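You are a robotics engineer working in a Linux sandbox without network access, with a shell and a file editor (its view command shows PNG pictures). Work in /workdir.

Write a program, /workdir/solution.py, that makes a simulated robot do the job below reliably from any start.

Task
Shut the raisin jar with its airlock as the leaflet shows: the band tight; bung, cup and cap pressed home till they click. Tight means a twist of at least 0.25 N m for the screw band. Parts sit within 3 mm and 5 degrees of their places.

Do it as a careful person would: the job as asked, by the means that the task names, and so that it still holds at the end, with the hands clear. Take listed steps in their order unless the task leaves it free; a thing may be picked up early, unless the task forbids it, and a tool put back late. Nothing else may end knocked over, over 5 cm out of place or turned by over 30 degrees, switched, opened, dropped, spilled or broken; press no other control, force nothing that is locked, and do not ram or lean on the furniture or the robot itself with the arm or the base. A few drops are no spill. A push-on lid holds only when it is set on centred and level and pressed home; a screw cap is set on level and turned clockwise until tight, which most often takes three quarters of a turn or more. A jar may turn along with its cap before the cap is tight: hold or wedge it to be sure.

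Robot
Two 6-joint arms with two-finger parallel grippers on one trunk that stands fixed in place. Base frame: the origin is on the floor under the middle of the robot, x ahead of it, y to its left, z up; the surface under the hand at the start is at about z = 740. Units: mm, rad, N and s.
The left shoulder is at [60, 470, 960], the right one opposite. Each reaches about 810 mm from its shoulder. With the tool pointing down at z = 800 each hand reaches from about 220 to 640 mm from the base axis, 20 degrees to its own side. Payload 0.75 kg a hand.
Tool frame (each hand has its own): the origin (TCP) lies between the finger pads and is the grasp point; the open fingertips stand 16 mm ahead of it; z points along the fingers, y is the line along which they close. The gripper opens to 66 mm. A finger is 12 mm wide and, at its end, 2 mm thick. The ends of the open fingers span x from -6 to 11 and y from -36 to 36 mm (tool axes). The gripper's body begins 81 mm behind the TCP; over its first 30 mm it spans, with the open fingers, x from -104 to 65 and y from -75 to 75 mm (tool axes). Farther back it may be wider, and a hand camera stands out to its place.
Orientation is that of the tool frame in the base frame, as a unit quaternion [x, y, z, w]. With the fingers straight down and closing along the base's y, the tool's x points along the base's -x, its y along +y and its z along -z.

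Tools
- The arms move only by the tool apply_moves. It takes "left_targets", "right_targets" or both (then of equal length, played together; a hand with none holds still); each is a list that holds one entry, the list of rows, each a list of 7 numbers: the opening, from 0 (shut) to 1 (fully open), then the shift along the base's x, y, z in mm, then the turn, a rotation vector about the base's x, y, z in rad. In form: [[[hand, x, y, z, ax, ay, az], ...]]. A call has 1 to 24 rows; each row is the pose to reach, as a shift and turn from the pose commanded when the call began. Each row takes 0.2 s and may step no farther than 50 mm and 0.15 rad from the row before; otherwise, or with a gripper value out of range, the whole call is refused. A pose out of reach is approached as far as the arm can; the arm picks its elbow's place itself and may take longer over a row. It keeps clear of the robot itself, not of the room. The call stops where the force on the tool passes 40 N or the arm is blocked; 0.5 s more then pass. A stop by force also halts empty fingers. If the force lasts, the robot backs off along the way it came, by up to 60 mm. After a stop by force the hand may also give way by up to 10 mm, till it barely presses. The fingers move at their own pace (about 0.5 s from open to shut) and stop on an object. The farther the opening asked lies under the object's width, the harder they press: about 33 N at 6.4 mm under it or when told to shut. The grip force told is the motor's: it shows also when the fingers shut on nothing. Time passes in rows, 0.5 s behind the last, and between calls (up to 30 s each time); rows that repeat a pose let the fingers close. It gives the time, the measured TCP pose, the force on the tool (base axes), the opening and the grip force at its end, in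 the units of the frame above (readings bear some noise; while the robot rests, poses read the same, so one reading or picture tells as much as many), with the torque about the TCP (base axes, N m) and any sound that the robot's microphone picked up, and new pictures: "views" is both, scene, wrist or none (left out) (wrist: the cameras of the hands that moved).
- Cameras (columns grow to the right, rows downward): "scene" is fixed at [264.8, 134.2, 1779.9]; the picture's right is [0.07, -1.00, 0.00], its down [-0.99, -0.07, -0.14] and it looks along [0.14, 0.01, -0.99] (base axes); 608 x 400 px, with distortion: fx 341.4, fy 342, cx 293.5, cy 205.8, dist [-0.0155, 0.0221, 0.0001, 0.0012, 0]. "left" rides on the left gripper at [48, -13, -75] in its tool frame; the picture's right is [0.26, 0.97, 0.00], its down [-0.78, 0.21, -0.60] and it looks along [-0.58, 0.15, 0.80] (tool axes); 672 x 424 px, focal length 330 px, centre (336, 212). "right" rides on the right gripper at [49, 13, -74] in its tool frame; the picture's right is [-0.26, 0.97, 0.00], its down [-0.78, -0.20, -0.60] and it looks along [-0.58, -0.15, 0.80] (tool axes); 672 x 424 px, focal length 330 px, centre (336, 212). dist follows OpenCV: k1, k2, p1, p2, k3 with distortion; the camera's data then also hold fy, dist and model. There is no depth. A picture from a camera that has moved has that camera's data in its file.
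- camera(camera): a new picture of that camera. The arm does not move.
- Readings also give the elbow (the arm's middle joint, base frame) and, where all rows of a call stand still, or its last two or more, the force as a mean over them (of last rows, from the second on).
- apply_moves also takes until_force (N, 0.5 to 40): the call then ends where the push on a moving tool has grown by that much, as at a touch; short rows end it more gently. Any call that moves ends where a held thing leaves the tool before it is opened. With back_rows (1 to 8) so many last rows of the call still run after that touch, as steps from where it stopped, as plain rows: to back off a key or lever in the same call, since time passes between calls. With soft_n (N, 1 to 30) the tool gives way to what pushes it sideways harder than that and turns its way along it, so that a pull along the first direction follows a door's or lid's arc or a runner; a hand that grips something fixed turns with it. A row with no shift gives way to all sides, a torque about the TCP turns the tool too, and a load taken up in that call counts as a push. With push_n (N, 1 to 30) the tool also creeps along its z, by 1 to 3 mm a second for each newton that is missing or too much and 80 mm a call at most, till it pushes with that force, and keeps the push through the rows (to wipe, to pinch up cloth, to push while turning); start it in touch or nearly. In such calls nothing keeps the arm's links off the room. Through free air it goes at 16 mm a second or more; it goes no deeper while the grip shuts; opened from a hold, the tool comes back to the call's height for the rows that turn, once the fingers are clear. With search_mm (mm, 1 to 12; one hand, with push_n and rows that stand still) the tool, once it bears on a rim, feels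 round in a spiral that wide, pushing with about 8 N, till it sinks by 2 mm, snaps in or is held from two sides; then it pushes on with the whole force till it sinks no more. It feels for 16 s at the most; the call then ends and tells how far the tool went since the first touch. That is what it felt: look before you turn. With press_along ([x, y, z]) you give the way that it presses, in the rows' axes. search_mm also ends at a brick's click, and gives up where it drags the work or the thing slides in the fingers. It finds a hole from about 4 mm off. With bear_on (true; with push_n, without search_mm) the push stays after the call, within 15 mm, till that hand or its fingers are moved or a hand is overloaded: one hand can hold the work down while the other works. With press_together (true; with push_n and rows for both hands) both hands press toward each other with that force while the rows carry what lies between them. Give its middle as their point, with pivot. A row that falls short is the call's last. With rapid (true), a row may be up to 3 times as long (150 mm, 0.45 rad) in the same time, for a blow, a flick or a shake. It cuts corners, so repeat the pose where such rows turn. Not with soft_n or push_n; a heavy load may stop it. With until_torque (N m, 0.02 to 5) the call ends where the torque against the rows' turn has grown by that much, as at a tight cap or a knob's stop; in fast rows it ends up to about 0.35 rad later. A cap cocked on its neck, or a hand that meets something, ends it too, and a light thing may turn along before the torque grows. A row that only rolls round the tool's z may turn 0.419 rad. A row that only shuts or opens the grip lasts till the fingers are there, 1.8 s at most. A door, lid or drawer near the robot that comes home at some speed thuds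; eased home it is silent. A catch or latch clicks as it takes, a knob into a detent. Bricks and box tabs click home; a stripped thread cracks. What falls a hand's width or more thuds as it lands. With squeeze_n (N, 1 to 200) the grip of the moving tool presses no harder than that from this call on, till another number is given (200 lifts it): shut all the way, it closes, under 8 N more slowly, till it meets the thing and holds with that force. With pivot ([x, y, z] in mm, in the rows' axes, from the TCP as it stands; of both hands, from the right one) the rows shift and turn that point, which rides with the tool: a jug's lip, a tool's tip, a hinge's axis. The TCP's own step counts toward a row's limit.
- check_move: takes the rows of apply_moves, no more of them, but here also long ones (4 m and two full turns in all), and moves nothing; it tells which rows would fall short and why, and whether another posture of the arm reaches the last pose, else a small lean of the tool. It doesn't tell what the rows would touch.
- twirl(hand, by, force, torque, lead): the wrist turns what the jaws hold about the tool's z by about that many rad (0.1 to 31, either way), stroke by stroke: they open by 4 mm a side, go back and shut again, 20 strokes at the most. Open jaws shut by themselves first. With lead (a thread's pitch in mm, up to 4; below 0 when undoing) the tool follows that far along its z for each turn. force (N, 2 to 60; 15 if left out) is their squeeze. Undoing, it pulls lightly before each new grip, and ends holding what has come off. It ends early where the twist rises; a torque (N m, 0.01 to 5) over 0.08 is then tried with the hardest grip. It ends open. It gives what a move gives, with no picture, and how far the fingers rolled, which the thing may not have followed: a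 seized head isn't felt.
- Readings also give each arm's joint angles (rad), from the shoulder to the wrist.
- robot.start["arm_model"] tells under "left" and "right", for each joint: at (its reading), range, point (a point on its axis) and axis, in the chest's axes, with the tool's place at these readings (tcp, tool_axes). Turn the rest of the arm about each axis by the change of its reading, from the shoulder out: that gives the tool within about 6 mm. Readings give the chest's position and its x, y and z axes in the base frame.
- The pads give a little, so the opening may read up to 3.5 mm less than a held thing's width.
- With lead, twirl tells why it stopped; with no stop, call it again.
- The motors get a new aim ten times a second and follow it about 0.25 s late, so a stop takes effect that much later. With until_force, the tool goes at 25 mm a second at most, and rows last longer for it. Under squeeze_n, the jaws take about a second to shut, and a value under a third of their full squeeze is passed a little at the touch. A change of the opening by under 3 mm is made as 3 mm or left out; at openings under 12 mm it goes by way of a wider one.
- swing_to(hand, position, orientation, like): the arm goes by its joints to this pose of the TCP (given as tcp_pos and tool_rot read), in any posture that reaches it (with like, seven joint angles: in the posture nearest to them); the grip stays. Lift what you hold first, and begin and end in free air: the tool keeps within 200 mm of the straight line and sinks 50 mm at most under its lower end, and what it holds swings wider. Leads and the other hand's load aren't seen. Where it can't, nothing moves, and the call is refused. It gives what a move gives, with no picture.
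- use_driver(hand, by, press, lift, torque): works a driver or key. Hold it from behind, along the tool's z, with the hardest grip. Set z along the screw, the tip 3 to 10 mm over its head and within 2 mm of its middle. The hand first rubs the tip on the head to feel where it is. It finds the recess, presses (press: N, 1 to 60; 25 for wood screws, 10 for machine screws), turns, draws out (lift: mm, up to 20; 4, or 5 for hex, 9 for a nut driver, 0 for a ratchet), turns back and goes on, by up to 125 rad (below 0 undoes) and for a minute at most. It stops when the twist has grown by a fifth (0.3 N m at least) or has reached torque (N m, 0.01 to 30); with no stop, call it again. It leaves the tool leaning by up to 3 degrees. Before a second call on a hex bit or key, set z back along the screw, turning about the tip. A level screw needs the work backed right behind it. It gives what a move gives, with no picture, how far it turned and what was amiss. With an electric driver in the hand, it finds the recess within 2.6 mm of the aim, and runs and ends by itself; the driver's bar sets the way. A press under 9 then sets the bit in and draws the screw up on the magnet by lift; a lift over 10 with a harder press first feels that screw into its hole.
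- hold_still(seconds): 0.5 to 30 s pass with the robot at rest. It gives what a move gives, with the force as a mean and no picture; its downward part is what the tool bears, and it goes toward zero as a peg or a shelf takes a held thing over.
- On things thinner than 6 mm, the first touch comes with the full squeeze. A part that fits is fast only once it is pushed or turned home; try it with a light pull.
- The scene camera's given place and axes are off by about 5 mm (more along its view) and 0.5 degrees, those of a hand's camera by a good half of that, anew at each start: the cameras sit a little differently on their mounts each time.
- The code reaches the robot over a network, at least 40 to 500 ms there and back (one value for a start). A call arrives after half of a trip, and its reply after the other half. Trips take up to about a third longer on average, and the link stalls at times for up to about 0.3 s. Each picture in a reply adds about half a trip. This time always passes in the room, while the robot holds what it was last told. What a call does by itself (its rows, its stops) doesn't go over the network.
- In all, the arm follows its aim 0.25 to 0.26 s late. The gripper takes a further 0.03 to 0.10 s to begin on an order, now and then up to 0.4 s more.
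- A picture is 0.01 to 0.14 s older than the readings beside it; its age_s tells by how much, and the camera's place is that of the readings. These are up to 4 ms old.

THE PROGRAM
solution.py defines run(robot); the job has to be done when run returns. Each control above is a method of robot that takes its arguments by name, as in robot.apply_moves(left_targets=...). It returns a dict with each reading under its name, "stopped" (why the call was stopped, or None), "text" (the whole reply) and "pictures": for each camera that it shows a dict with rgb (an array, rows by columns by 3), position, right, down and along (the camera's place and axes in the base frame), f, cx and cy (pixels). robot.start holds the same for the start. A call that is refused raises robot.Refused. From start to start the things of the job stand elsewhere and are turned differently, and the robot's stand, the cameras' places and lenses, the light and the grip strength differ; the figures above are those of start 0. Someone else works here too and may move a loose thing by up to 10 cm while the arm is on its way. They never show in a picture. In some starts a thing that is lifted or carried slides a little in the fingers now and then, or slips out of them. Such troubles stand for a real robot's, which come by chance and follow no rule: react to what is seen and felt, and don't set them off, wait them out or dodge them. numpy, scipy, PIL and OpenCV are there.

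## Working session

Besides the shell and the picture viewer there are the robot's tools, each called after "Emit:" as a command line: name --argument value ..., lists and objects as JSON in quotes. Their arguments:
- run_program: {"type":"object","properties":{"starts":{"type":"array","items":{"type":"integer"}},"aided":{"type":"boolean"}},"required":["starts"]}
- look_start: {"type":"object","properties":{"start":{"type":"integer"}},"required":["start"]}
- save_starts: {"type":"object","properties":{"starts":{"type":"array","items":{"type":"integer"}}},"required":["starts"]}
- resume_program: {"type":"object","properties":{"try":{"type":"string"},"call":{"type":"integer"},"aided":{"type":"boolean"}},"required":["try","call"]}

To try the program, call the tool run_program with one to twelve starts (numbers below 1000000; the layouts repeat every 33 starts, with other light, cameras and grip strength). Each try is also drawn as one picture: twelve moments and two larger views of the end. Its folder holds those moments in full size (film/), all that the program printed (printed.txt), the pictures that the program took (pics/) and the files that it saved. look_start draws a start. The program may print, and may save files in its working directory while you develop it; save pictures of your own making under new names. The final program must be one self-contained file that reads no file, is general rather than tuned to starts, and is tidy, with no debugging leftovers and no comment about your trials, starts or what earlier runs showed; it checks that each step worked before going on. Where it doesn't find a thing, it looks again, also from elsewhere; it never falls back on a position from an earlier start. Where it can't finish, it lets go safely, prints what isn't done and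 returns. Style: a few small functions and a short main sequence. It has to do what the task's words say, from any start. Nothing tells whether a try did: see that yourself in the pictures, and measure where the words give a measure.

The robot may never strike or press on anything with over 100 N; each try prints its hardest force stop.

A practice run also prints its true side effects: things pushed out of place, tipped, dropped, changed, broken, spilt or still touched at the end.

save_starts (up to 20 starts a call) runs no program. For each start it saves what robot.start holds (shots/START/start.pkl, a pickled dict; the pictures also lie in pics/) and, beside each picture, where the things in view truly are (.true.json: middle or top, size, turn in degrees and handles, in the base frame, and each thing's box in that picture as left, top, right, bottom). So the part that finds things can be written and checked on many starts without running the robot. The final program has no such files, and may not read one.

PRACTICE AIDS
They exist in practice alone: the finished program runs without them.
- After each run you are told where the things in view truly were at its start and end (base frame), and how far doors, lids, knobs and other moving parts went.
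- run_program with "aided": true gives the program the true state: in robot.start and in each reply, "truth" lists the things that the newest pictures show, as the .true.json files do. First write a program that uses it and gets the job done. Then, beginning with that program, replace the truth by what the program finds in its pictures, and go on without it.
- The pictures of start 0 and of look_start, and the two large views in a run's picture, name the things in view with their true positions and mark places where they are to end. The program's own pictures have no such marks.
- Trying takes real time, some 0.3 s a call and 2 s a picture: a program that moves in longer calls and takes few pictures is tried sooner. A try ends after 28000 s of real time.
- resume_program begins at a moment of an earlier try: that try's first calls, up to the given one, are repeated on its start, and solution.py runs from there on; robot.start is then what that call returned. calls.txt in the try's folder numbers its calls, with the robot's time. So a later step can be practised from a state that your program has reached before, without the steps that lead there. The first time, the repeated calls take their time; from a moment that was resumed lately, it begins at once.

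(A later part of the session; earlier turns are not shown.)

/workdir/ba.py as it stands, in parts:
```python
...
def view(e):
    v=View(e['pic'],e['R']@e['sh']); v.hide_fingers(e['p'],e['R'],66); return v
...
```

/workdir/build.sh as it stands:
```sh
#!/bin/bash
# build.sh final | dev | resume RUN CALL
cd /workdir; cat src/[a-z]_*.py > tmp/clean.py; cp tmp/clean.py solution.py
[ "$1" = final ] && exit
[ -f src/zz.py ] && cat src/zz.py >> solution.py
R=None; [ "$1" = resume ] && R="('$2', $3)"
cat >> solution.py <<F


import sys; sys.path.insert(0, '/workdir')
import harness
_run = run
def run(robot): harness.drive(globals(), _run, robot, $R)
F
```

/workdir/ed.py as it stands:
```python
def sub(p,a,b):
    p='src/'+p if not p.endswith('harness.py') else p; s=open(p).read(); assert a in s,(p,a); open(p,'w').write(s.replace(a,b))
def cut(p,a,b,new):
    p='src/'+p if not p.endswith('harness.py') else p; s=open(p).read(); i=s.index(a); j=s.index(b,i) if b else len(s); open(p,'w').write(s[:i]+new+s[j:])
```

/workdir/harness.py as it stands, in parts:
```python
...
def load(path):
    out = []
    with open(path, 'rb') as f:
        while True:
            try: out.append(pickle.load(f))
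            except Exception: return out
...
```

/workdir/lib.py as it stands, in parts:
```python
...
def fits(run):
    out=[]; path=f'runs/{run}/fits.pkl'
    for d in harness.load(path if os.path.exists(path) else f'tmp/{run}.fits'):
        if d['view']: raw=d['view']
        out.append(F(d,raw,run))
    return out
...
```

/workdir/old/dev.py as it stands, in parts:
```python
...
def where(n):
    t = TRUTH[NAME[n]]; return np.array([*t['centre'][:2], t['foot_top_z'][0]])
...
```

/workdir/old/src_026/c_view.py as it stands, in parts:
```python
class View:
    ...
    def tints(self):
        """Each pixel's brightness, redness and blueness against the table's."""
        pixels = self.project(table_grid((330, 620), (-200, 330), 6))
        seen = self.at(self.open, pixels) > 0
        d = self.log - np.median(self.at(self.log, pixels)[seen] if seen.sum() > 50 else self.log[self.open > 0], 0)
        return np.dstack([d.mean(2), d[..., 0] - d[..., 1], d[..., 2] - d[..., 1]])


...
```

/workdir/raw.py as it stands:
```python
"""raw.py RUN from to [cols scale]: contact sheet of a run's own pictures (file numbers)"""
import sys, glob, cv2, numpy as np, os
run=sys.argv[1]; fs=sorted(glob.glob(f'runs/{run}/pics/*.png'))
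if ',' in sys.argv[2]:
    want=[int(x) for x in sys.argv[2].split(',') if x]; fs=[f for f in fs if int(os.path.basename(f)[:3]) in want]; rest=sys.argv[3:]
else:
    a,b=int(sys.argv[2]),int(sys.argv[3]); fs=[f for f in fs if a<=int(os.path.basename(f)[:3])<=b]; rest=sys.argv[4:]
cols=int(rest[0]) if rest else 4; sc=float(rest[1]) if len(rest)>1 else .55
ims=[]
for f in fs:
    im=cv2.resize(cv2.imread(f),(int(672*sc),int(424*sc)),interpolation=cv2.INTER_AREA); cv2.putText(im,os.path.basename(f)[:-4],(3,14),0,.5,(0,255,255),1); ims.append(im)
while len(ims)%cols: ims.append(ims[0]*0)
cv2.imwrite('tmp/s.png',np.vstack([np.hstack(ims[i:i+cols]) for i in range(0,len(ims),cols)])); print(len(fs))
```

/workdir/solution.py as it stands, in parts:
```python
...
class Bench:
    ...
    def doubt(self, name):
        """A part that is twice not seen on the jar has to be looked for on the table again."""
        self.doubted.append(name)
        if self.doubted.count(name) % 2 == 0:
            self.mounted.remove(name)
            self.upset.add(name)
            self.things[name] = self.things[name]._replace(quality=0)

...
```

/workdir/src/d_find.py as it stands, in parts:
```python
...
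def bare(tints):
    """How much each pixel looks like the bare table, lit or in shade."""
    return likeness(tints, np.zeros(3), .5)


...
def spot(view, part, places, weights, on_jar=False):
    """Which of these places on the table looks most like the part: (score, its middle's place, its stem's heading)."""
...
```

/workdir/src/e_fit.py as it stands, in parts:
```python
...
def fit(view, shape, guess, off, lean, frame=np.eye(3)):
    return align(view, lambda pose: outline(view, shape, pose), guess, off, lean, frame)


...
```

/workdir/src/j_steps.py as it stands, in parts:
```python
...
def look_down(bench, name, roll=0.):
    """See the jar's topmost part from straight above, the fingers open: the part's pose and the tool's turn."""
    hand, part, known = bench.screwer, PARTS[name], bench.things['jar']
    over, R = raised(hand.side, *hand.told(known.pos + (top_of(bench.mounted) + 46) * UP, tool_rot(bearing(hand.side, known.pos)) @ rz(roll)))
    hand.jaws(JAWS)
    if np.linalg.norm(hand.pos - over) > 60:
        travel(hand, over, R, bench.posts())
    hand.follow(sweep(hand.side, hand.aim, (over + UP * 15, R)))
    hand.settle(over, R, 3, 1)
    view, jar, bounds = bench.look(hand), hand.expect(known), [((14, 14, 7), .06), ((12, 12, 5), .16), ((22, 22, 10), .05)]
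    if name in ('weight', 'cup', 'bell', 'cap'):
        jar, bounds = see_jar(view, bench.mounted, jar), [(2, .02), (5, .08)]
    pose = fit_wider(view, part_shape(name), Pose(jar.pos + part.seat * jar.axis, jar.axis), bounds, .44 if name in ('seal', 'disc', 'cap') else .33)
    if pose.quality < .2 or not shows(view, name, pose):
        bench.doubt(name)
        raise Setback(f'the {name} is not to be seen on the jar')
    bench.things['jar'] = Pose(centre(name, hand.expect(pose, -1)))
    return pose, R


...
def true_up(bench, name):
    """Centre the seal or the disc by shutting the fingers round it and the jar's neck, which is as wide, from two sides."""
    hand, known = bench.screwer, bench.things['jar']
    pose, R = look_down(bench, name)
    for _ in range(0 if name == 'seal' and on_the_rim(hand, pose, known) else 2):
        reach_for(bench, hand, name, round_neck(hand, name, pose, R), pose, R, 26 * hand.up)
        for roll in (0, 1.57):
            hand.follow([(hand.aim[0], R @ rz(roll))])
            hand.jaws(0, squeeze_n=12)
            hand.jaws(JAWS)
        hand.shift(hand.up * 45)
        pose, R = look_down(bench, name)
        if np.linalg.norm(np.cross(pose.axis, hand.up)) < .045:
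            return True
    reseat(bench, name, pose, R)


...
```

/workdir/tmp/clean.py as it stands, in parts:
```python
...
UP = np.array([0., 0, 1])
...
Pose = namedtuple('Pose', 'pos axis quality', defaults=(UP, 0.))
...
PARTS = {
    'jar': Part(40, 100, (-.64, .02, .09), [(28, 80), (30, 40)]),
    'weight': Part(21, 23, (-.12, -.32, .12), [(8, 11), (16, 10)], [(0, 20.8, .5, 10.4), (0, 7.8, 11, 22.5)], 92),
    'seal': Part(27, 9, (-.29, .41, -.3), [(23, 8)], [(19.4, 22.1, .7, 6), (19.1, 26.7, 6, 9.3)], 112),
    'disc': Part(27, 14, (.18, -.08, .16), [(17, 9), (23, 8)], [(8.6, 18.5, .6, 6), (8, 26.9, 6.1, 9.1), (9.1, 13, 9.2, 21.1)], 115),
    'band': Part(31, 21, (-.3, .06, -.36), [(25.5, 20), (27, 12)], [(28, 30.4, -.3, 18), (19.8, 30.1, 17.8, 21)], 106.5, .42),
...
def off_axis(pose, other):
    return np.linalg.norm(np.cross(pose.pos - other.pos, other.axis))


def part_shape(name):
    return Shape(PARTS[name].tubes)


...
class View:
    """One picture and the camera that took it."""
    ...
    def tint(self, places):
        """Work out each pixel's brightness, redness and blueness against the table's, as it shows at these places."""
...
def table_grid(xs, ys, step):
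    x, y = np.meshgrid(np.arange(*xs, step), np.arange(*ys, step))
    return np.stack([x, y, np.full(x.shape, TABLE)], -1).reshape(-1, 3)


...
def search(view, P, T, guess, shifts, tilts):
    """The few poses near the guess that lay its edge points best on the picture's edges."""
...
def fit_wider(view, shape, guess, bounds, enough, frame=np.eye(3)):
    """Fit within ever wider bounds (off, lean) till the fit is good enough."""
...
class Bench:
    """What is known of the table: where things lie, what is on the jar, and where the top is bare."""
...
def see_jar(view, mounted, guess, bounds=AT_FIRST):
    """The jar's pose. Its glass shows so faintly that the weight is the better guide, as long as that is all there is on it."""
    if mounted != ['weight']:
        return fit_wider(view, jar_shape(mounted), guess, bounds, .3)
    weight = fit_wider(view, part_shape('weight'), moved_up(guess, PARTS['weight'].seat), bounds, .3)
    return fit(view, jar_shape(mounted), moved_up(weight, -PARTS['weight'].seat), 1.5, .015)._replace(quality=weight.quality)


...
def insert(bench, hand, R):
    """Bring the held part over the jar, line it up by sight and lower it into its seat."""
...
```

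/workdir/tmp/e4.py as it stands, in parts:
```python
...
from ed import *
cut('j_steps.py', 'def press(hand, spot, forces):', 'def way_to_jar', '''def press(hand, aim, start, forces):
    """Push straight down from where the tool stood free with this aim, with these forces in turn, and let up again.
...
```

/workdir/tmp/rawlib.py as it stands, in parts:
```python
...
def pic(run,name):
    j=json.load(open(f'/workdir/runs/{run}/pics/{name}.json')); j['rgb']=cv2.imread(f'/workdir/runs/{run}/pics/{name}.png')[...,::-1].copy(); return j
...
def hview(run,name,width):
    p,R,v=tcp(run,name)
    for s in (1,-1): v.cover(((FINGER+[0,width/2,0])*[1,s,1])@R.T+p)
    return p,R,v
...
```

View /workdir/runs/059_start1056/film.png

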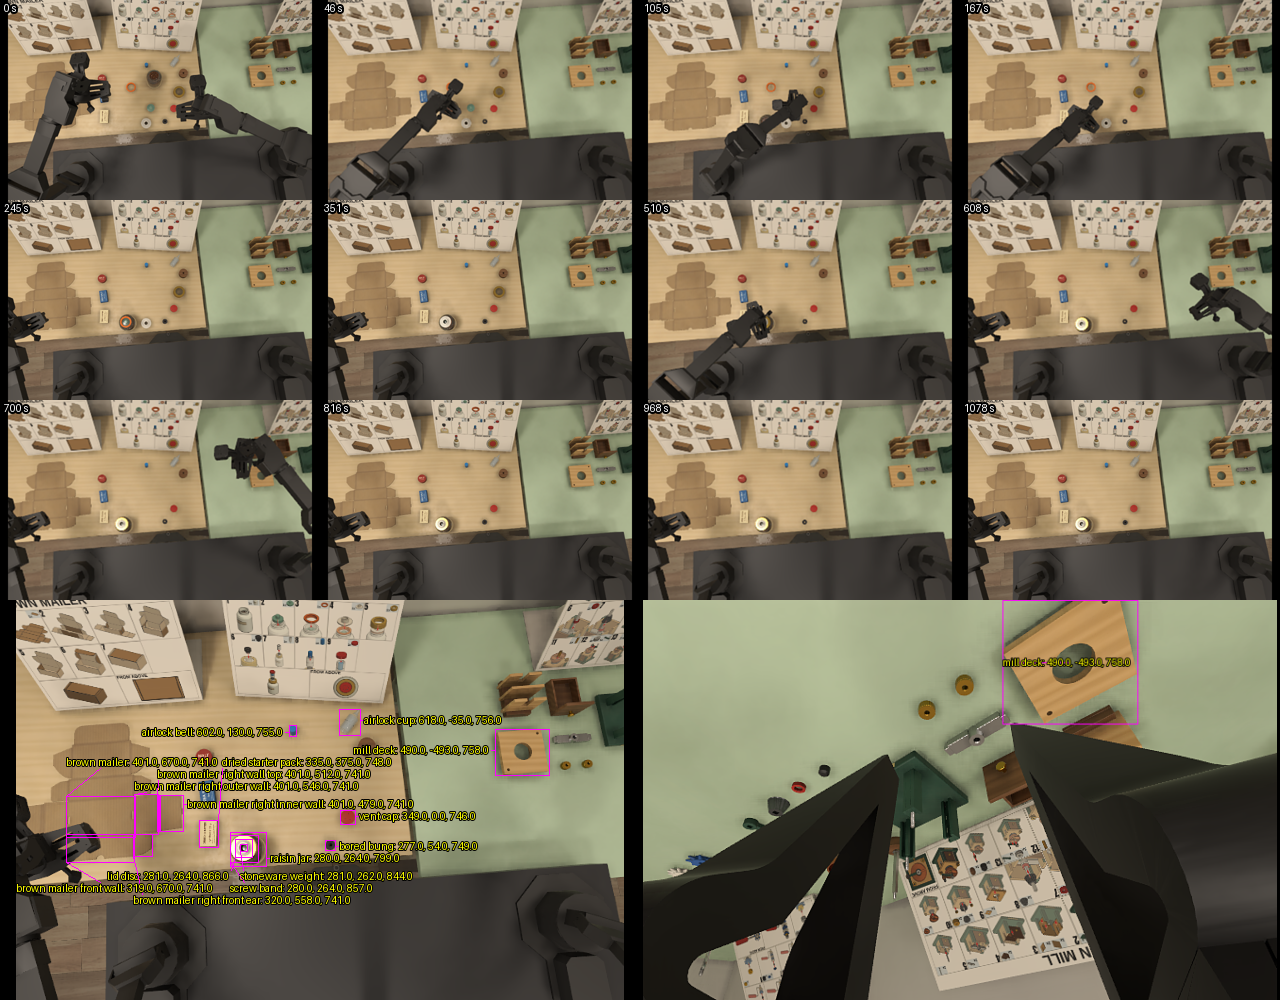

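View /workdir/runs/059_start1060/film.png

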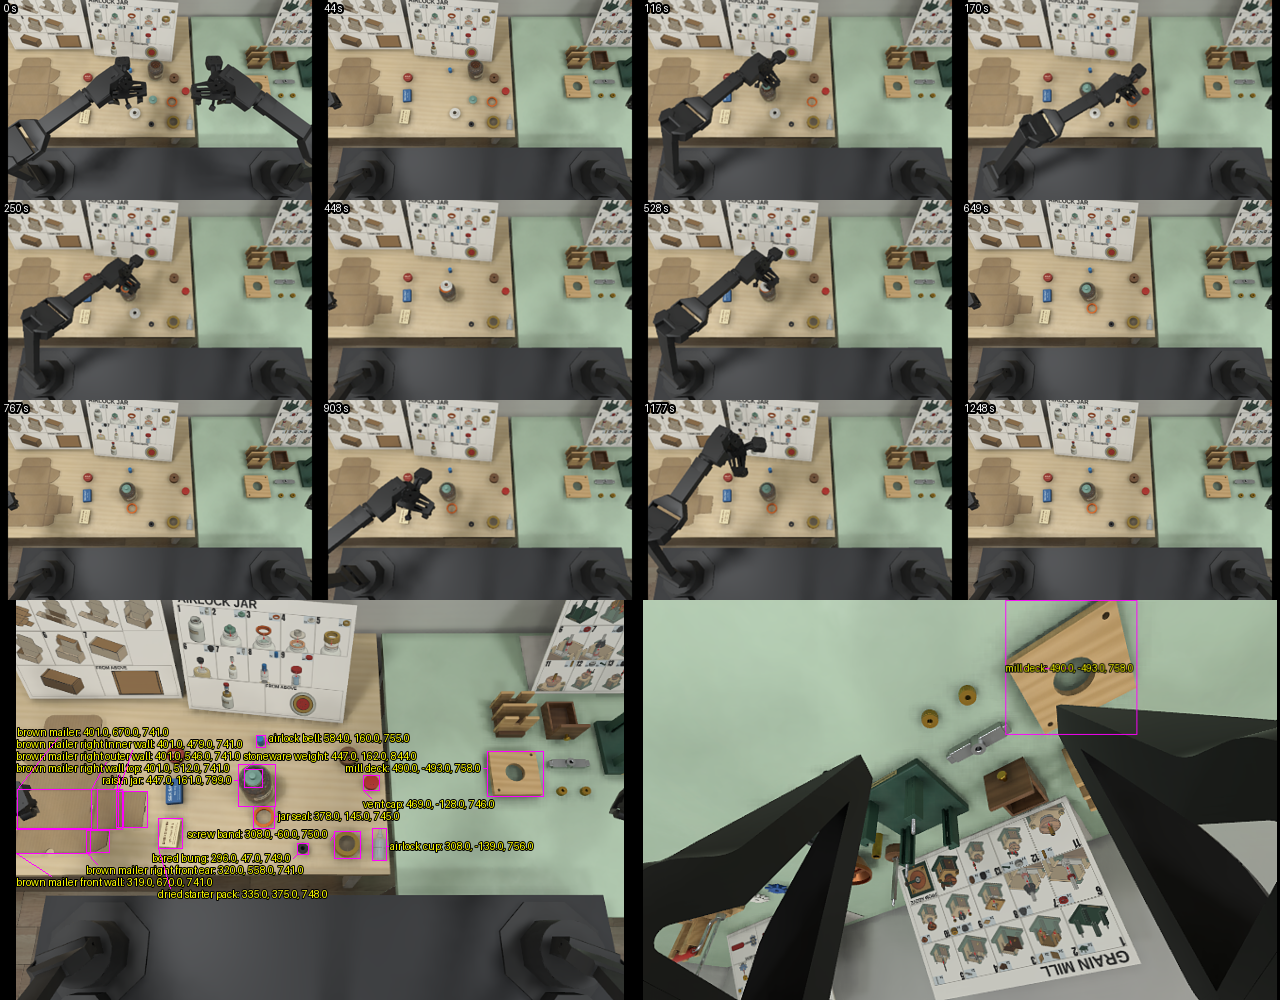

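```bash
cd /workdir; python3 raw.py 059_start1060 220,225,236,241,246,258,262,269,280,292,306,318,323,330,341,347,352,364,368,376,384,388,394,405,407,410,420,429 5 .45; sed -n 1,57p src/d_find.py
```

```text
28


def circle(r, z=0., n=16):
    a = np.linspace(0, 2 * np.pi, n, endpoint=False)
    return np.c_[r * np.cos(a), r * np.sin(a), np.full(n, z)]


def ring(pose, r, z):
    """A circle round a thing's axis."""
    return pose.pos + circle(r, z) @ between(UP, pose.axis).T


def likeness(tints, colour, gloss, loose=1.):
    """How well tints match a colour whose brightness varies by `gloss`."""
    spread = np.r_[gloss, loose * (.04 + .17 * np.abs(colour[1:]) + .05 * np.hypot(*colour[1:]))]
    return np.exp(-.5 * (((tints - colour) / spread) ** 2).sum(-1))


def bare(tints):
    """How much each pixel looks like the bare table, lit or in shade."""
    return likeness(tints, np.zeros(3), .5)


def shows(view, name, pose):
    """Whether the top of a part in this pose has the part's colour. The cup has none."""
    inner, outer, _, top = PARTS[name].tubes[-1]
    pixels = view.project(ring(pose, (inner + outer) / 2, top))
    return name == 'cup' or likeness(view.at(view.tints, pixels), PARTS[name].colour, .6, 1.7) @ view.at(view.open, pixels) > .5 * view.at(view.open, pixels).sum()


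def spot(view, part, places, weights, on_jar=False):
    """Which of these places on the table looks most like the part: (score, its middle's place, its stem's heading)."""
    cup = part is PARTS['cup']
    like, table = likeness(view.tints, part.colour, part.gloss) * view.open, np.where(view.open, bare(view.tints), .5)
    seen = lambda image, offsets: view.at(image, view.project(places[:, None] + offsets)).mean(1)
    inside, best = np.vstack([circle(r, z) for r, z in part.patches]), (0., places[0], 0.)
    weights = weights * seen(view.open, [UP * part.height / 2])
    likely = np.argsort(-weights * seen(like, inside) * (1 - seen(like, circle(part.radius + 12, part.height / 2, 8))) ** 2)[:3000]
    places, weights = places[likely], weights[likely]
    if on_jar:
        dark = likeness(view.tints, PARTS['jar'].colour, .3, 1.6)
        weights = weights * (1 - seen(table, circle(33, 70))) * np.minimum(1, 2.5 * seen(dark, circle(35, 70)))
    rays = unit(places - view.eye)
    for heading in np.radians(np.arange(0, 360, 12)) if cup else [0.]:
        rings = [circle(part.radius + gap) for gap in (3.5, 8)]
        if cup:
            inside, rings = CUP_INSIDE @ rz(heading).T, [(CUP_AROUND * grow) @ rz(heading).T for grow in (1, 1.2)]
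        away = rays @ unit(rings[0]).T
        near, far = (ring + UP * (part.height * (unit(rays * [1, 1, 0]) @ unit(ring).T > .1) + 3 * away)[..., None] for ring in rings)
        score = weights * seen(like, inside) * (1 - seen(like, near)) ** 2 * (1 - seen(like, far)) * (.1 + seen(table, far))
        if score.max() > best[0]:
            best = score.max(), places[score.argmax()], heading
    return best


CUP_INSIDE = np.array([(x, y, 16) for x in (-19, -8, 8, 19) for y in (-11, 0, 11)] + [(x, 0, 16) for x in (29, 35, 41, 47)])
CUP_AROUND = np.array([(x, s * y, 0) for x, y in ((-28, 5), (-28, 13), (-19, 20), (-4, 20), (9, 20), (22, 20), (35, 13), (46, 10), (57, 3)) for s in (-1, 1)])
```

View /workdir/tmp/s.png

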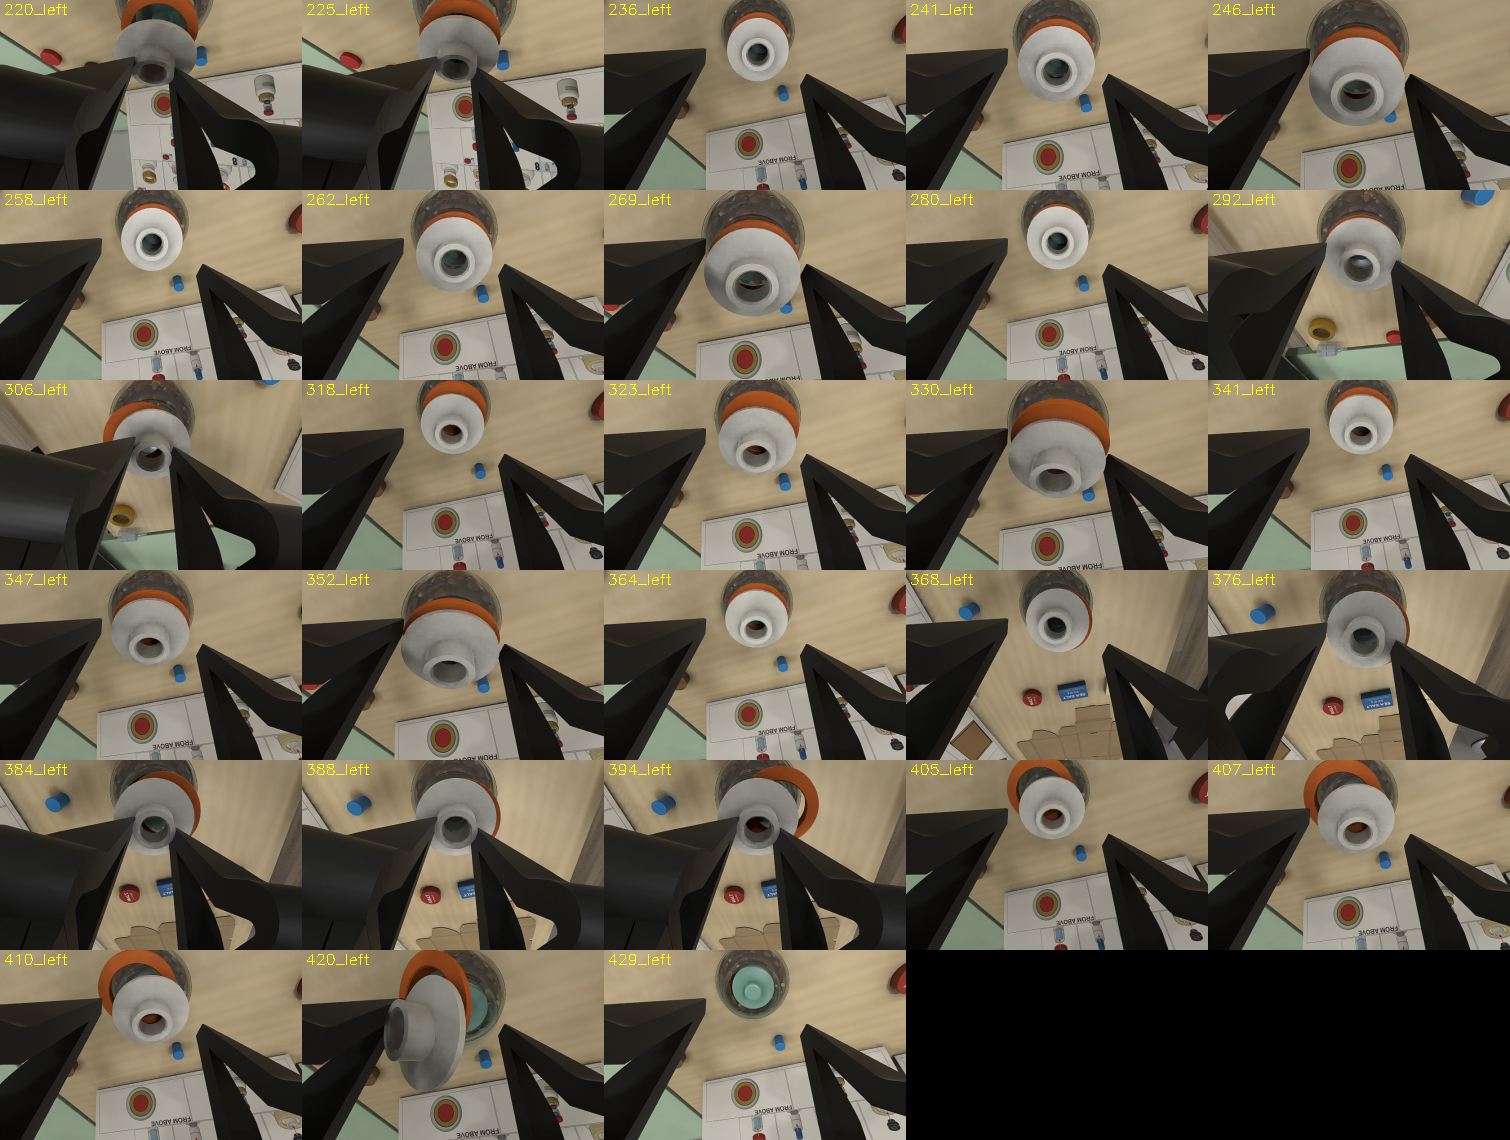

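```bash
cd /workdir; cat tmp/rawlib.py; cat > tmp/f1060.py <<'E'
import sys; sys.path.insert(0,'/workdir/tmp')
from rawlib import *
run='059_start1060'
jar=Pose(np.array([447.,161,740])); W=[((14,14,7),.06),((12,12,5),.16),((22,22,10),.05)]
for name,w,n in (('170_left',66,'seal'),('192_left',66,'seal'),('215_left',25,'both'),('220_left',25,'both'),('225_left',25,'both'),('236_left',66,'disc'),('258_left',66,'disc'),('280_left',66,'disc')):
    p,R,v=hview(run,name,w)
    if n=='both':
        s=fit_wider(v,part_shape('disc'),Pose(p+R@[2,0,14]-15*UP),W,.44); v.solids=[(PARTS['disc'].tubes,s)]; j=see_jar(v,['weight','seal'],jar)
    else:
        s=fit_wider(v,part_shape(n),Pose(jar.pos+PARTS[n].seat*UP),W,.44); v.solids=[(PARTS[n].tubes,s)]; j=see_jar(v,['weight'] if n=='seal' else ['weight','seal'],Pose(s.pos-PARTS[n].seat*UP))
    print(name,n,s.pos,np.degrees(s.axis[:2]),f'q{s.quality:.2f}','jar',j.pos+112*j.axis,np.degrees(j.axis[:2]),f'q{j.quality:.2f} off {off_axis(s,j):.1f}',flush=True)
E
timeout 60 python3 tmp/f1060.py > tmp/o1060 2>&1 &
cat > tmp/f1056.py <<'E'
import sys; sys.path.insert(0,'/workdir/tmp')
from rawlib import *
import glob,json
fs=sorted(glob.glob('runs/059_start1056/pics/*scene.png')); print([f[-13:-10] for f in fs])
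ims=[]
for f in fs[-14:-4]:
    im=cv2.imread(f); ims.append(cv2.resize(im[205:285,205:285],None,fx=3,fy=3,interpolation=cv2.INTER_NEAREST)); cv2.putText(ims[-1],f[-13:-10],(3,14),0,.5,(0,0,255),1)
cv2.imwrite('tmp/s.png',np.vstack([np.hstack(ims[:5]),np.hstack(ims[5:])]))
print(open(fs[-1][:-4]+'.json').read()[:600])
E
python3 tmp/f1056.py; sed -n 1,53p src/c_view.py; wait; cat tmp/o1060
```

```text
import json, cv2, numpy as np, sys
sys.path.insert(0,'/workdir/tmp')
from clean import *
np.set_printoptions(precision=1, suppress=True, linewidth=200)
def pic(run,name):
    j=json.load(open(f'/workdir/runs/{run}/pics/{name}.json')); j['rgb']=cv2.imread(f'/workdir/runs/{run}/pics/{name}.png')[...,::-1].copy(); return j
def tcp(run,name):
    """the tool's pose for a hand picture, by the nominal mount"""
    side=name.split('_')[1]; v=View(pic(run,name))
    e,ax={'left':([48,-13,-75],[[.26,.97,0],[-.78,.21,-.6],[-.58,.15,.8]]),'right':([49,13,-74],[[-.26,.97,0],[-.78,-.2,-.6],[-.58,-.15,.8]])}[side]
    R=v.axes.T@Rot.from_matrix(ax).as_matrix(); return v.eye-R@e,R,v
FINGER_=FINGER
def hview(run,name,width):
    p,R,v=tcp(run,name)
    for s in (1,-1): v.cover(((FINGER+[0,width/2,0])*[1,s,1])@R.T+p)
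    return p,R,v
def draw(v,Ps,sc=2):
    im=cv2.resize(v.rgb,None,fx=sc,fy=sc,interpolation=cv2.INTER_CUBIC)
    for k,Pt in enumerate(Ps):
        for q in (v.project(Pt)+.5)*sc-.5: cv2.circle(im,tuple(np.int32(q*16)),16,[(255,0,255),(0,255,255),(0,255,0),(255,255,0)][k%4],-1,cv2.LINE_AA,4)
    return im[...,::-1]
['000', '005', '006', '041', '042', '083', '084', '124', '133', '169', '200', '237', '268', '307', '385', '411', '437', '493', '519', '545', '571', '597']
{"position": [223.4, 112.0, 1763.9], "right": [-0.0673, -0.9977, 0.0], "down": [-0.9856, 0.0665, -0.1554], "along": [0.155, -0.0105, -0.9879], "f": 379.8, "cx": 293.5, "cy": 205.8, "fy": 380.4, "dist": [-0.0155, 0.0221, 0.0001, 0.0012, 0], "model": "radial", "age_s": 0.019}


class View:
    """One picture and the camera that took it."""

    def __init__(self, picture):
        self.rgb, self.f, self.mid = picture['rgb'], picture['f'], np.array([picture['cx'], picture['cy']]) - .5
        if 'dist' in picture:
            lens = [np.array([[self.f, 0, self.mid[0]], [0, fy, self.mid[1]], [0, 0, 1]]) for fy in (picture['fy'], self.f)]
            self.rgb = cv2.undistort(self.rgb, lens[0], np.array(picture['dist']), None, lens[1])
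        self.axes = Rot.from_matrix([picture['right'], picture['down'], picture['along']]).as_matrix()
        self.eye = np.array(picture['position'])
        self.log = cv2.GaussianBlur(np.log(self.rgb.astype(np.float32) + 20), (0, 0), .8)
        self.open = np.zeros(self.rgb.shape[:2], np.uint8)
        self.open[4:-4, 4:-4] = 1
        self.solids = []

    @cached_property
    def edge_maps(self):
        """How clear an edge lies at each open pixel, for twelve directions across it."""
        gx, gy = cv2.Sobel(self.log, -1, 1, 0, scale=1 / 8), cv2.Sobel(self.log, -1, 0, 1, scale=1 / 8)
        c, s = (cv2.GaussianBlur(g.sum(2), (0, 0), .8) for g in (gx * gx - gy * gy, 2 * gx * gy))
        e = np.sqrt(np.maximum([c * np.float32(np.cos(a)) + s * np.float32(np.sin(a)) for a in np.arange(12) * np.pi / 6], 0))
        return e / (e + .03) * self.open

    def project(self, P):
        q = (P - self.eye) @ self.axes.T
        return q[..., :2] / np.maximum(q[..., 2:], 1) * self.f + self.mid

    def ray(self, pixel):
        return unit(np.r_[(pixel - self.mid) / self.f, 1] @ self.axes)

    def at(self, image, pixels):
        u = np.clip(np.rint(pixels), 0, np.array(image.shape[1::-1]) - 1).astype(int)
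        return image[u[..., 1], u[..., 0]]

    def cover(self, P):
        hull = cv2.convexHull(np.int32(self.project(P)))
        cv2.fillConvexPoly(self.open, hull, 0)
        cv2.polylines(self.open, [hull], True, 0, 7)

    def tint(self, places):
        """Work out each pixel's brightness, redness and blueness against the table's, as it shows at these places."""
        pixels = self.project(places)
        seen = self.at(self.open, pixels) > 0
        d = self.log - np.median(self.at(self.log, pixels)[seen] if seen.sum() > 20 else self.log[self.open > 0], 0)
        self.tints = np.dstack([d.mean(2), d[..., 0] - d[..., 1], d[..., 2] - d[..., 1]])
        return self


def table_grid(xs, ys, step):
    x, y = np.meshgrid(np.arange(*xs, step), np.arange(*ys, step))
    return np.stack([x, y, np.full(x.shape, TABLE)], -1).reshape(-1, 3)
170_left seal [449.1 162.2 853.3] [-2.3 -1.8] q0.54 jar [450.9 163.  851.6] [-0.3 -0. ] q0.36 off 2.0
192_left seal [447.7 163.2 853.4] [-2.2 -2. ] q0.55 jar [450.1 163.9 853.4] [-0.  -0.4] q0.37 off 2.5
215_left both [404.  122.4 887.3] [-1.9 -2.9] q0.48 jar [447.9 157.9 857.4] [-1.8 -2.2] q0.40 off 54.9
220_left both [448.1 156.6 874.1] [-1.7 -2.3] q0.45 jar [444.9 161.7 852.1] [-1.8 -2.6] q0.34 off 5.6
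225_left both [448.3 157.4 860.8] [-3.8 -2.4] q0.46 jar [448.7 158.1 855.3] [-0.1 -0.8] q0.24 off 0.8
236_left disc [452.6 161.3 860.9] [-10.4   2.2] q0.61 jar [449.4 164.2 853.4] [-2.8 -1.5] q0.42 off 4.5
```

View /workdir/tmp/s.png

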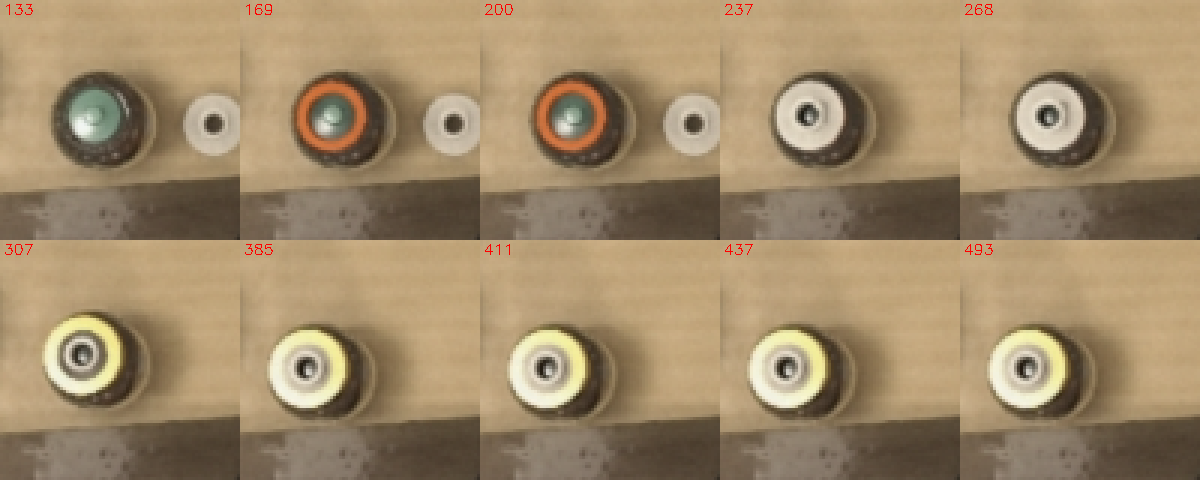

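```bash
cd /workdir; python3 - <<'E'
from ed import *
sub('d_find.py',"""np.where(view.open, bare(view.tints), .5)
""","""np.where(view.open, bare(view.tints), .5)
    if on_jar and part.gloss == PARTS['band'].gloss:
        like = np.maximum(like, glare(view))
""")
sub('d_find.py','''def shows(view''','''def glare(view):
    """How much each pixel looks like metal that mirrors a lamp."""
    return np.clip((view.tints[..., 0] - .1) / .12, 0, 1) * np.clip((view.rgb[..., 1] - 200.) / 25, 0, 1) * view.open


def shows(view''')
E
./build.sh final; cat > tmp/g.py <<'E'
import sys; sys.path.insert(0,'/workdir/tmp')
from rawlib import *
import glob,clean
END={1053:(346,53),1055:(399,136),1056:(280,264),1057:(498,233),1058:(338,69),1059:(391,-66),1061:(359,88),1062:(348,174),1063:(444,177),1064:(330,90),1065:(427,-168)}
g0=clean.glare
for s in list(END)[int(sys.argv[1])::2]:
    fs=sorted(glob.glob(f'runs/059_start{s}/pics/*scene.png'))
    for f in ([fs[13],fs[14],fs[-1]] if s==1056 else [fs[-8],fs[-1]]):
        v=View(pic(f'059_start{s}',f[-13:-4])).tint(table_grid((330, 620), (-200, 330), 6)); lid=PARTS['band']
        look=PARTS['jar']._replace(colour=lid.colour,gloss=lid.gloss,patches=[(r,z+lid.seat) for r,z in lid.patches]); o=[]
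        for g in (lambda v:0.,g0):
            clean.glare=g; sc,pl,_=spot(v,look,Bench.PLACES,np.ones(len(Bench.PLACES)),True); o.append(f'{sc:.2f} err {np.linalg.norm(pl[:2]-END[s]):.0f}')
        print(s,f[-13:-10],o,flush=True)
E
python3 tmp/g.py 0 > tmp/o0 2>&1 & python3 tmp/g.py 1 >tmp/o1 2>&1; wait; cat tmp/o0 tmp/o1; grep -h -B1 -A0 "RESEAT disc" runs/0[2-5]*/out.txt | cut -c1-120 | head; python3 - <<'E'
import glob,re,numpy as np
for f in sorted(glob.glob('/workdir/runs/0[3-4]*/out.txt')):
    rows=[(int(m[1]),m[2],float(m[3]),int(m[4])) for l in open(f) if (m:=re.search(r'\[(\d+)\]\s+DOWN (disc|seal) tilt ([\d.]+) .*?tilt(\d+)>',l))]
    if any(r[1]=='disc' and r[3]>=4 for r in rows) or any(r[1]=='seal' and 1.9<r[2]<4 for r in rows): print(f.split('/')[3],rows)
E
```

```text
1053 432 ['0.75 err 12', '0.75 err 12']
1053 641 ['0.36 err 12', '0.36 err 12']
1056 307 ['0.03 err 18', '0.57 err 13']
1056 385 ['0.01 err 6', '0.54 err 5']
1056 597 ['0.01 err 8', '0.52 err 5']
1058 426 ['0.81 err 9', '0.81 err 9']
1058 632 ['0.44 err 9', '0.44 err 9']
1061 647 ['0.33 err 5', '0.51 err 5']
1061 999 ['0.28 err 5', '0.44 err 5']
1063 392 ['0.58 err 11', '0.58 err 11']
1063 592 ['0.31 err 10', '0.31 err 10']
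1065 472 ['0.24 err 25', '0.24 err 25']
1065 696 ['0.24 err 25', '0.24 err 25']
1055 509 ['0.66 err 1', '0.66 err 1']
1055 705 ['0.38 err 1', '0.38 err 1']
1057 486 ['0.75 err 9', '0.75 err 9']
1057 681 ['0.40 err 9', '0.40 err 9']
1059 420 ['0.67 err 8', '0.67 err 8']
1059 614 ['0.34 err 8', '0.34 err 8']
1062 729 ['0.77 err 13', '0.77 err 13']
1062 967 ['0.40 err 13', '0.40 err 13']
1064 478 ['0.35 err 8', '0.35 err 8']
1064 674 ['0.25 err 8', '0.25 err 8']
030_start65 [(125, 'seal', 3.2, 5), (144, 'seal', 0.5, 0), (194, 'disc', 1.8, 0), (212, 'disc', 1.9, 0)]
035_start61 [(166, 'seal', 3.8, 6), (188, 'seal', 0.7, 0), (228, 'disc', 0.5, 0), (246, 'disc', 0.5, 0)]
042_start239 [(209, 'seal', 3.4, 5), (227, 'seal', 0.6, 0), (269, 'disc', 0.3, 0), (288, 'disc', 0.3, 0)]
047_start1005 [(144, 'seal', 1.0, 0), (149, 'seal', 0.5, 0), (187, 'seal', 2.9, 5), (206, 'seal', 0.7, 0), (277, 'disc', 0.7, 0), (298, 'disc', 0.7, 0)]
```

```bash
cd /workdir; grep -n -A22 "^def fit(" src/e_fit.py; cat > tmp/h.py <<'E'
import sys; sys.path.insert(0,'/workdir/tmp')
from rawlib import *
import glob,pickle,time
t0=time.time()
runs=[['030_start65','042_start239']+[f.split('/')[1] for f in sorted(glob.glob('runs/047*/fits.pkl'))][0::2],['035_start61','047_start1005']+[f.split('/')[1] for f in sorted(glob.glob('runs/047*/fits.pkl'))][1::2]][int(sys.argv[1])]
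deg=lambda a,b: np.degrees(np.linalg.norm(np.cross(a,b)))
if sys.argv[1]=='0':
  for name in ('170_left','192_left'):
    p,R,v=hview('059_start1060',name,66); s=fit(v,part_shape('seal'),Pose(np.array([447.,161,852])),(14,14,7),.06); s2=fit(v,part_shape('seal'),s,2,.06); print('1060',np.degrees(s.axis[:2]),s.quality,np.degrees(s2.axis[:2]),s2.quality,flush=True)
for run in runs:
    h=open(f'runs/{run}/fits.pkl','rb')
    while time.time()-t0<50:
        try: r=pickle.load(h)
        except Exception: break
        if r['name']=='disc' and r['who']=='look_down': break
        if r['name']=='seal' and r['who']=='look_down' and r['view'] and r['truth']['tilt']<7:
            w=r['view']; v=View(dict(rgb=cv2.imdecode(w['rgb'],1),f=w['f'],cx=w['mid'][0]+.5,cy=w['mid'][1]+.5,right=w['axes'][0],down=w['axes'][1],along=w['axes'][2],position=w['eye'])); v.open=cv2.imdecode(w['open'],0)
            s=Pose(*r['pose']); s2=fit(v,part_shape('seal'),s,2,.06); up=r['guess'][1]
            print(run,'true',r['truth']['tilt'],f'{deg(s.axis,up):.1f} q{s.quality:.2f} -> {deg(s2.axis,up):.1f} q{s2.quality:.2f}',flush=True)
E
timeout 70 python3 tmp/h.py 0 > tmp/o0 2>&1 & timeout 70 python3 tmp/h.py 1 >tmp/o1 2>&1; wait; cat tmp/o0 tmp/o1
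```

```text
121:def fit(view, shape, guess, off, lean, frame=np.eye(3)):
122-    return align(view, lambda pose: outline(view, shape, pose), guess, off, lean, frame)
123-
124-
125-def fit_wider(view, shape, guess, bounds, enough, frame=np.eye(3)):
126-    """Fit within ever wider bounds (off, lean) till the fit is good enough."""
127-    best = fit(view, shape, guess, *bounds[0], frame)
128-    for off, lean in bounds[1:]:
129-        if best.quality < enough and (pose := fit(view, shape, guess, off, lean, frame)).quality > best.quality + .03:
130-            best = pose
131-    return best
1060 [-2.3 -1.8] 0.5443080601247788 [-3.1 -2.6] 0.6388117915420873
1060 [-2.2 -2. ] 0.5503819177248607 [-2.9 -2.7] 0.6411810257140594
030_start65 true 5 3.2 q0.47 -> 4.9 q0.64
030_start65 true 0 0.5 q0.66 -> 0.8 q0.64
042_start239 true 5 3.4 q0.53 -> 4.8 q0.66
042_start239 true 0 0.6 q0.64 -> 0.6 q0.64
047_start1005 true 0 1.0 q0.53 -> 1.0 q0.54
047_start1005 true 0 0.5 q0.61 -> 0.5 q0.62
047_start1005 true 5 2.9 q0.45 -> 4.8 q0.57
047_start1005 true 0 0.7 q0.58 -> 0.8 q0.58
047_start1007 true 0 0.3 q0.50 -> 0.6 q0.51
047_start1011 true 0 0.3 q0.55 -> 0.4 q0.56
047_start1011 true 0 0.1 q0.55 -> 0.0 q0.54
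047_start1013 true 0 0.8 q0.62 -> 0.9 q0.61
047_start1015 true 0 0.2 q0.58 -> 0.2 q0.58
047_start1015 true 0 0.1 q0.62 -> 0.2 q0.61
047_start1054 true 0 0.9 q0.62 -> 1.1 q0.62
035_start61 true 6 3.8 q0.50 -> 4.6 q0.61
035_start61 true 0 0.7 q0.61 -> 0.9 q0.61
047_start1005 true 0 1.0 q0.53 -> 1.0 q0.54
047_start1005 true 0 0.5 q0.61 -> 0.5 q0.62
047_start1005 true 5 2.9 q0.45 -> 4.8 q0.57
047_start1005 true 0 0.7 q0.58 -> 0.8 q0.58
047_start1006 true 0 0.6 q0.61 -> 0.8 q0.61
047_start1006 true 0 0.6 q0.61 -> 0.7 q0.62
047_start1010 true 0 1.0 q0.63 -> 1.2 q0.63
047_start1010 true 0 1.0 q0.65 -> 1.2 q0.65
047_start1012 true 0 0.6 q0.61 -> 0.7 q0.61
047_start1012 true 0 0.7 q0.62 -> 0.9 q0.62
047_start1014 true 0 1.0 q0.62 -> 1.3 q0.64
047_start1014 true 0 1.1 q0.62 -> 1.3 q0.63
047_start1021 true 0 0.4 q0.67 -> 0.5 q0.67
047_start1021 true 0 0.5 q0.64 -> 0.5 q0.65
047_start1087 true 0 0.6 q0.65 -> 0.7 q0.64
047_start1087 true 0 0.6 q0.66 -> 0.7 q0.67
```

```bash
cd /workdir; python3 - <<'E'
from ed import *
sub('j_steps.py',"""    if pose.quality < .2 or not shows(view, name, pose):
        bench.doubt(name)
""","""    if name == 'seal':
        pose = fit(view, part_shape(name), pose, 2, .06)
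    if pose.quality < .2 or not shows(view, name, pose):
        bench.doubt(name)
""")
sub('j_steps.py',"hand.up)) < .045:","hand.up)) < .05:")
E
./build.sh final; python3 -m py_compile solution.py && diff old/solution_059.py solution.py; cp -r src old/src_060; cp solution.py old/solution_060.py; grep -n "#\|open(\|import" solution.py
```

```text
281a282,286
> def glare(view):
>     """How much each pixel looks like metal that mirrors a lamp."""
>     return np.clip((view.tints[..., 0] - .1) / .12, 0, 1) * np.clip((view.rgb[..., 1] - 200.) / 25, 0, 1) * view.open
> 
> 
292a298,299
>     if on_jar and part.gloss == PARTS['band'].gloss:
>         like = np.maximum(like, glare(view))
1274a1282,1283
>     if name == 'seal':
>         pose = fit(view, part_shape(name), pose, 2, .06)
1326c1335
<         if np.linalg.norm(np.cross(pose.axis, hand.up)) < .045:
---
>         if np.linalg.norm(np.cross(pose.axis, hand.up)) < .05:
1:from collections import namedtuple
2:from copy import copy
3:from functools import cached_property
4:from heapq import heappop, heappush
6:import cv2
7:import numpy as np
8:from scipy.linalg import block_diag
9:from scipy.spatial import cKDTree
10:from scipy.spatial.transform import Rotation as Rot
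```

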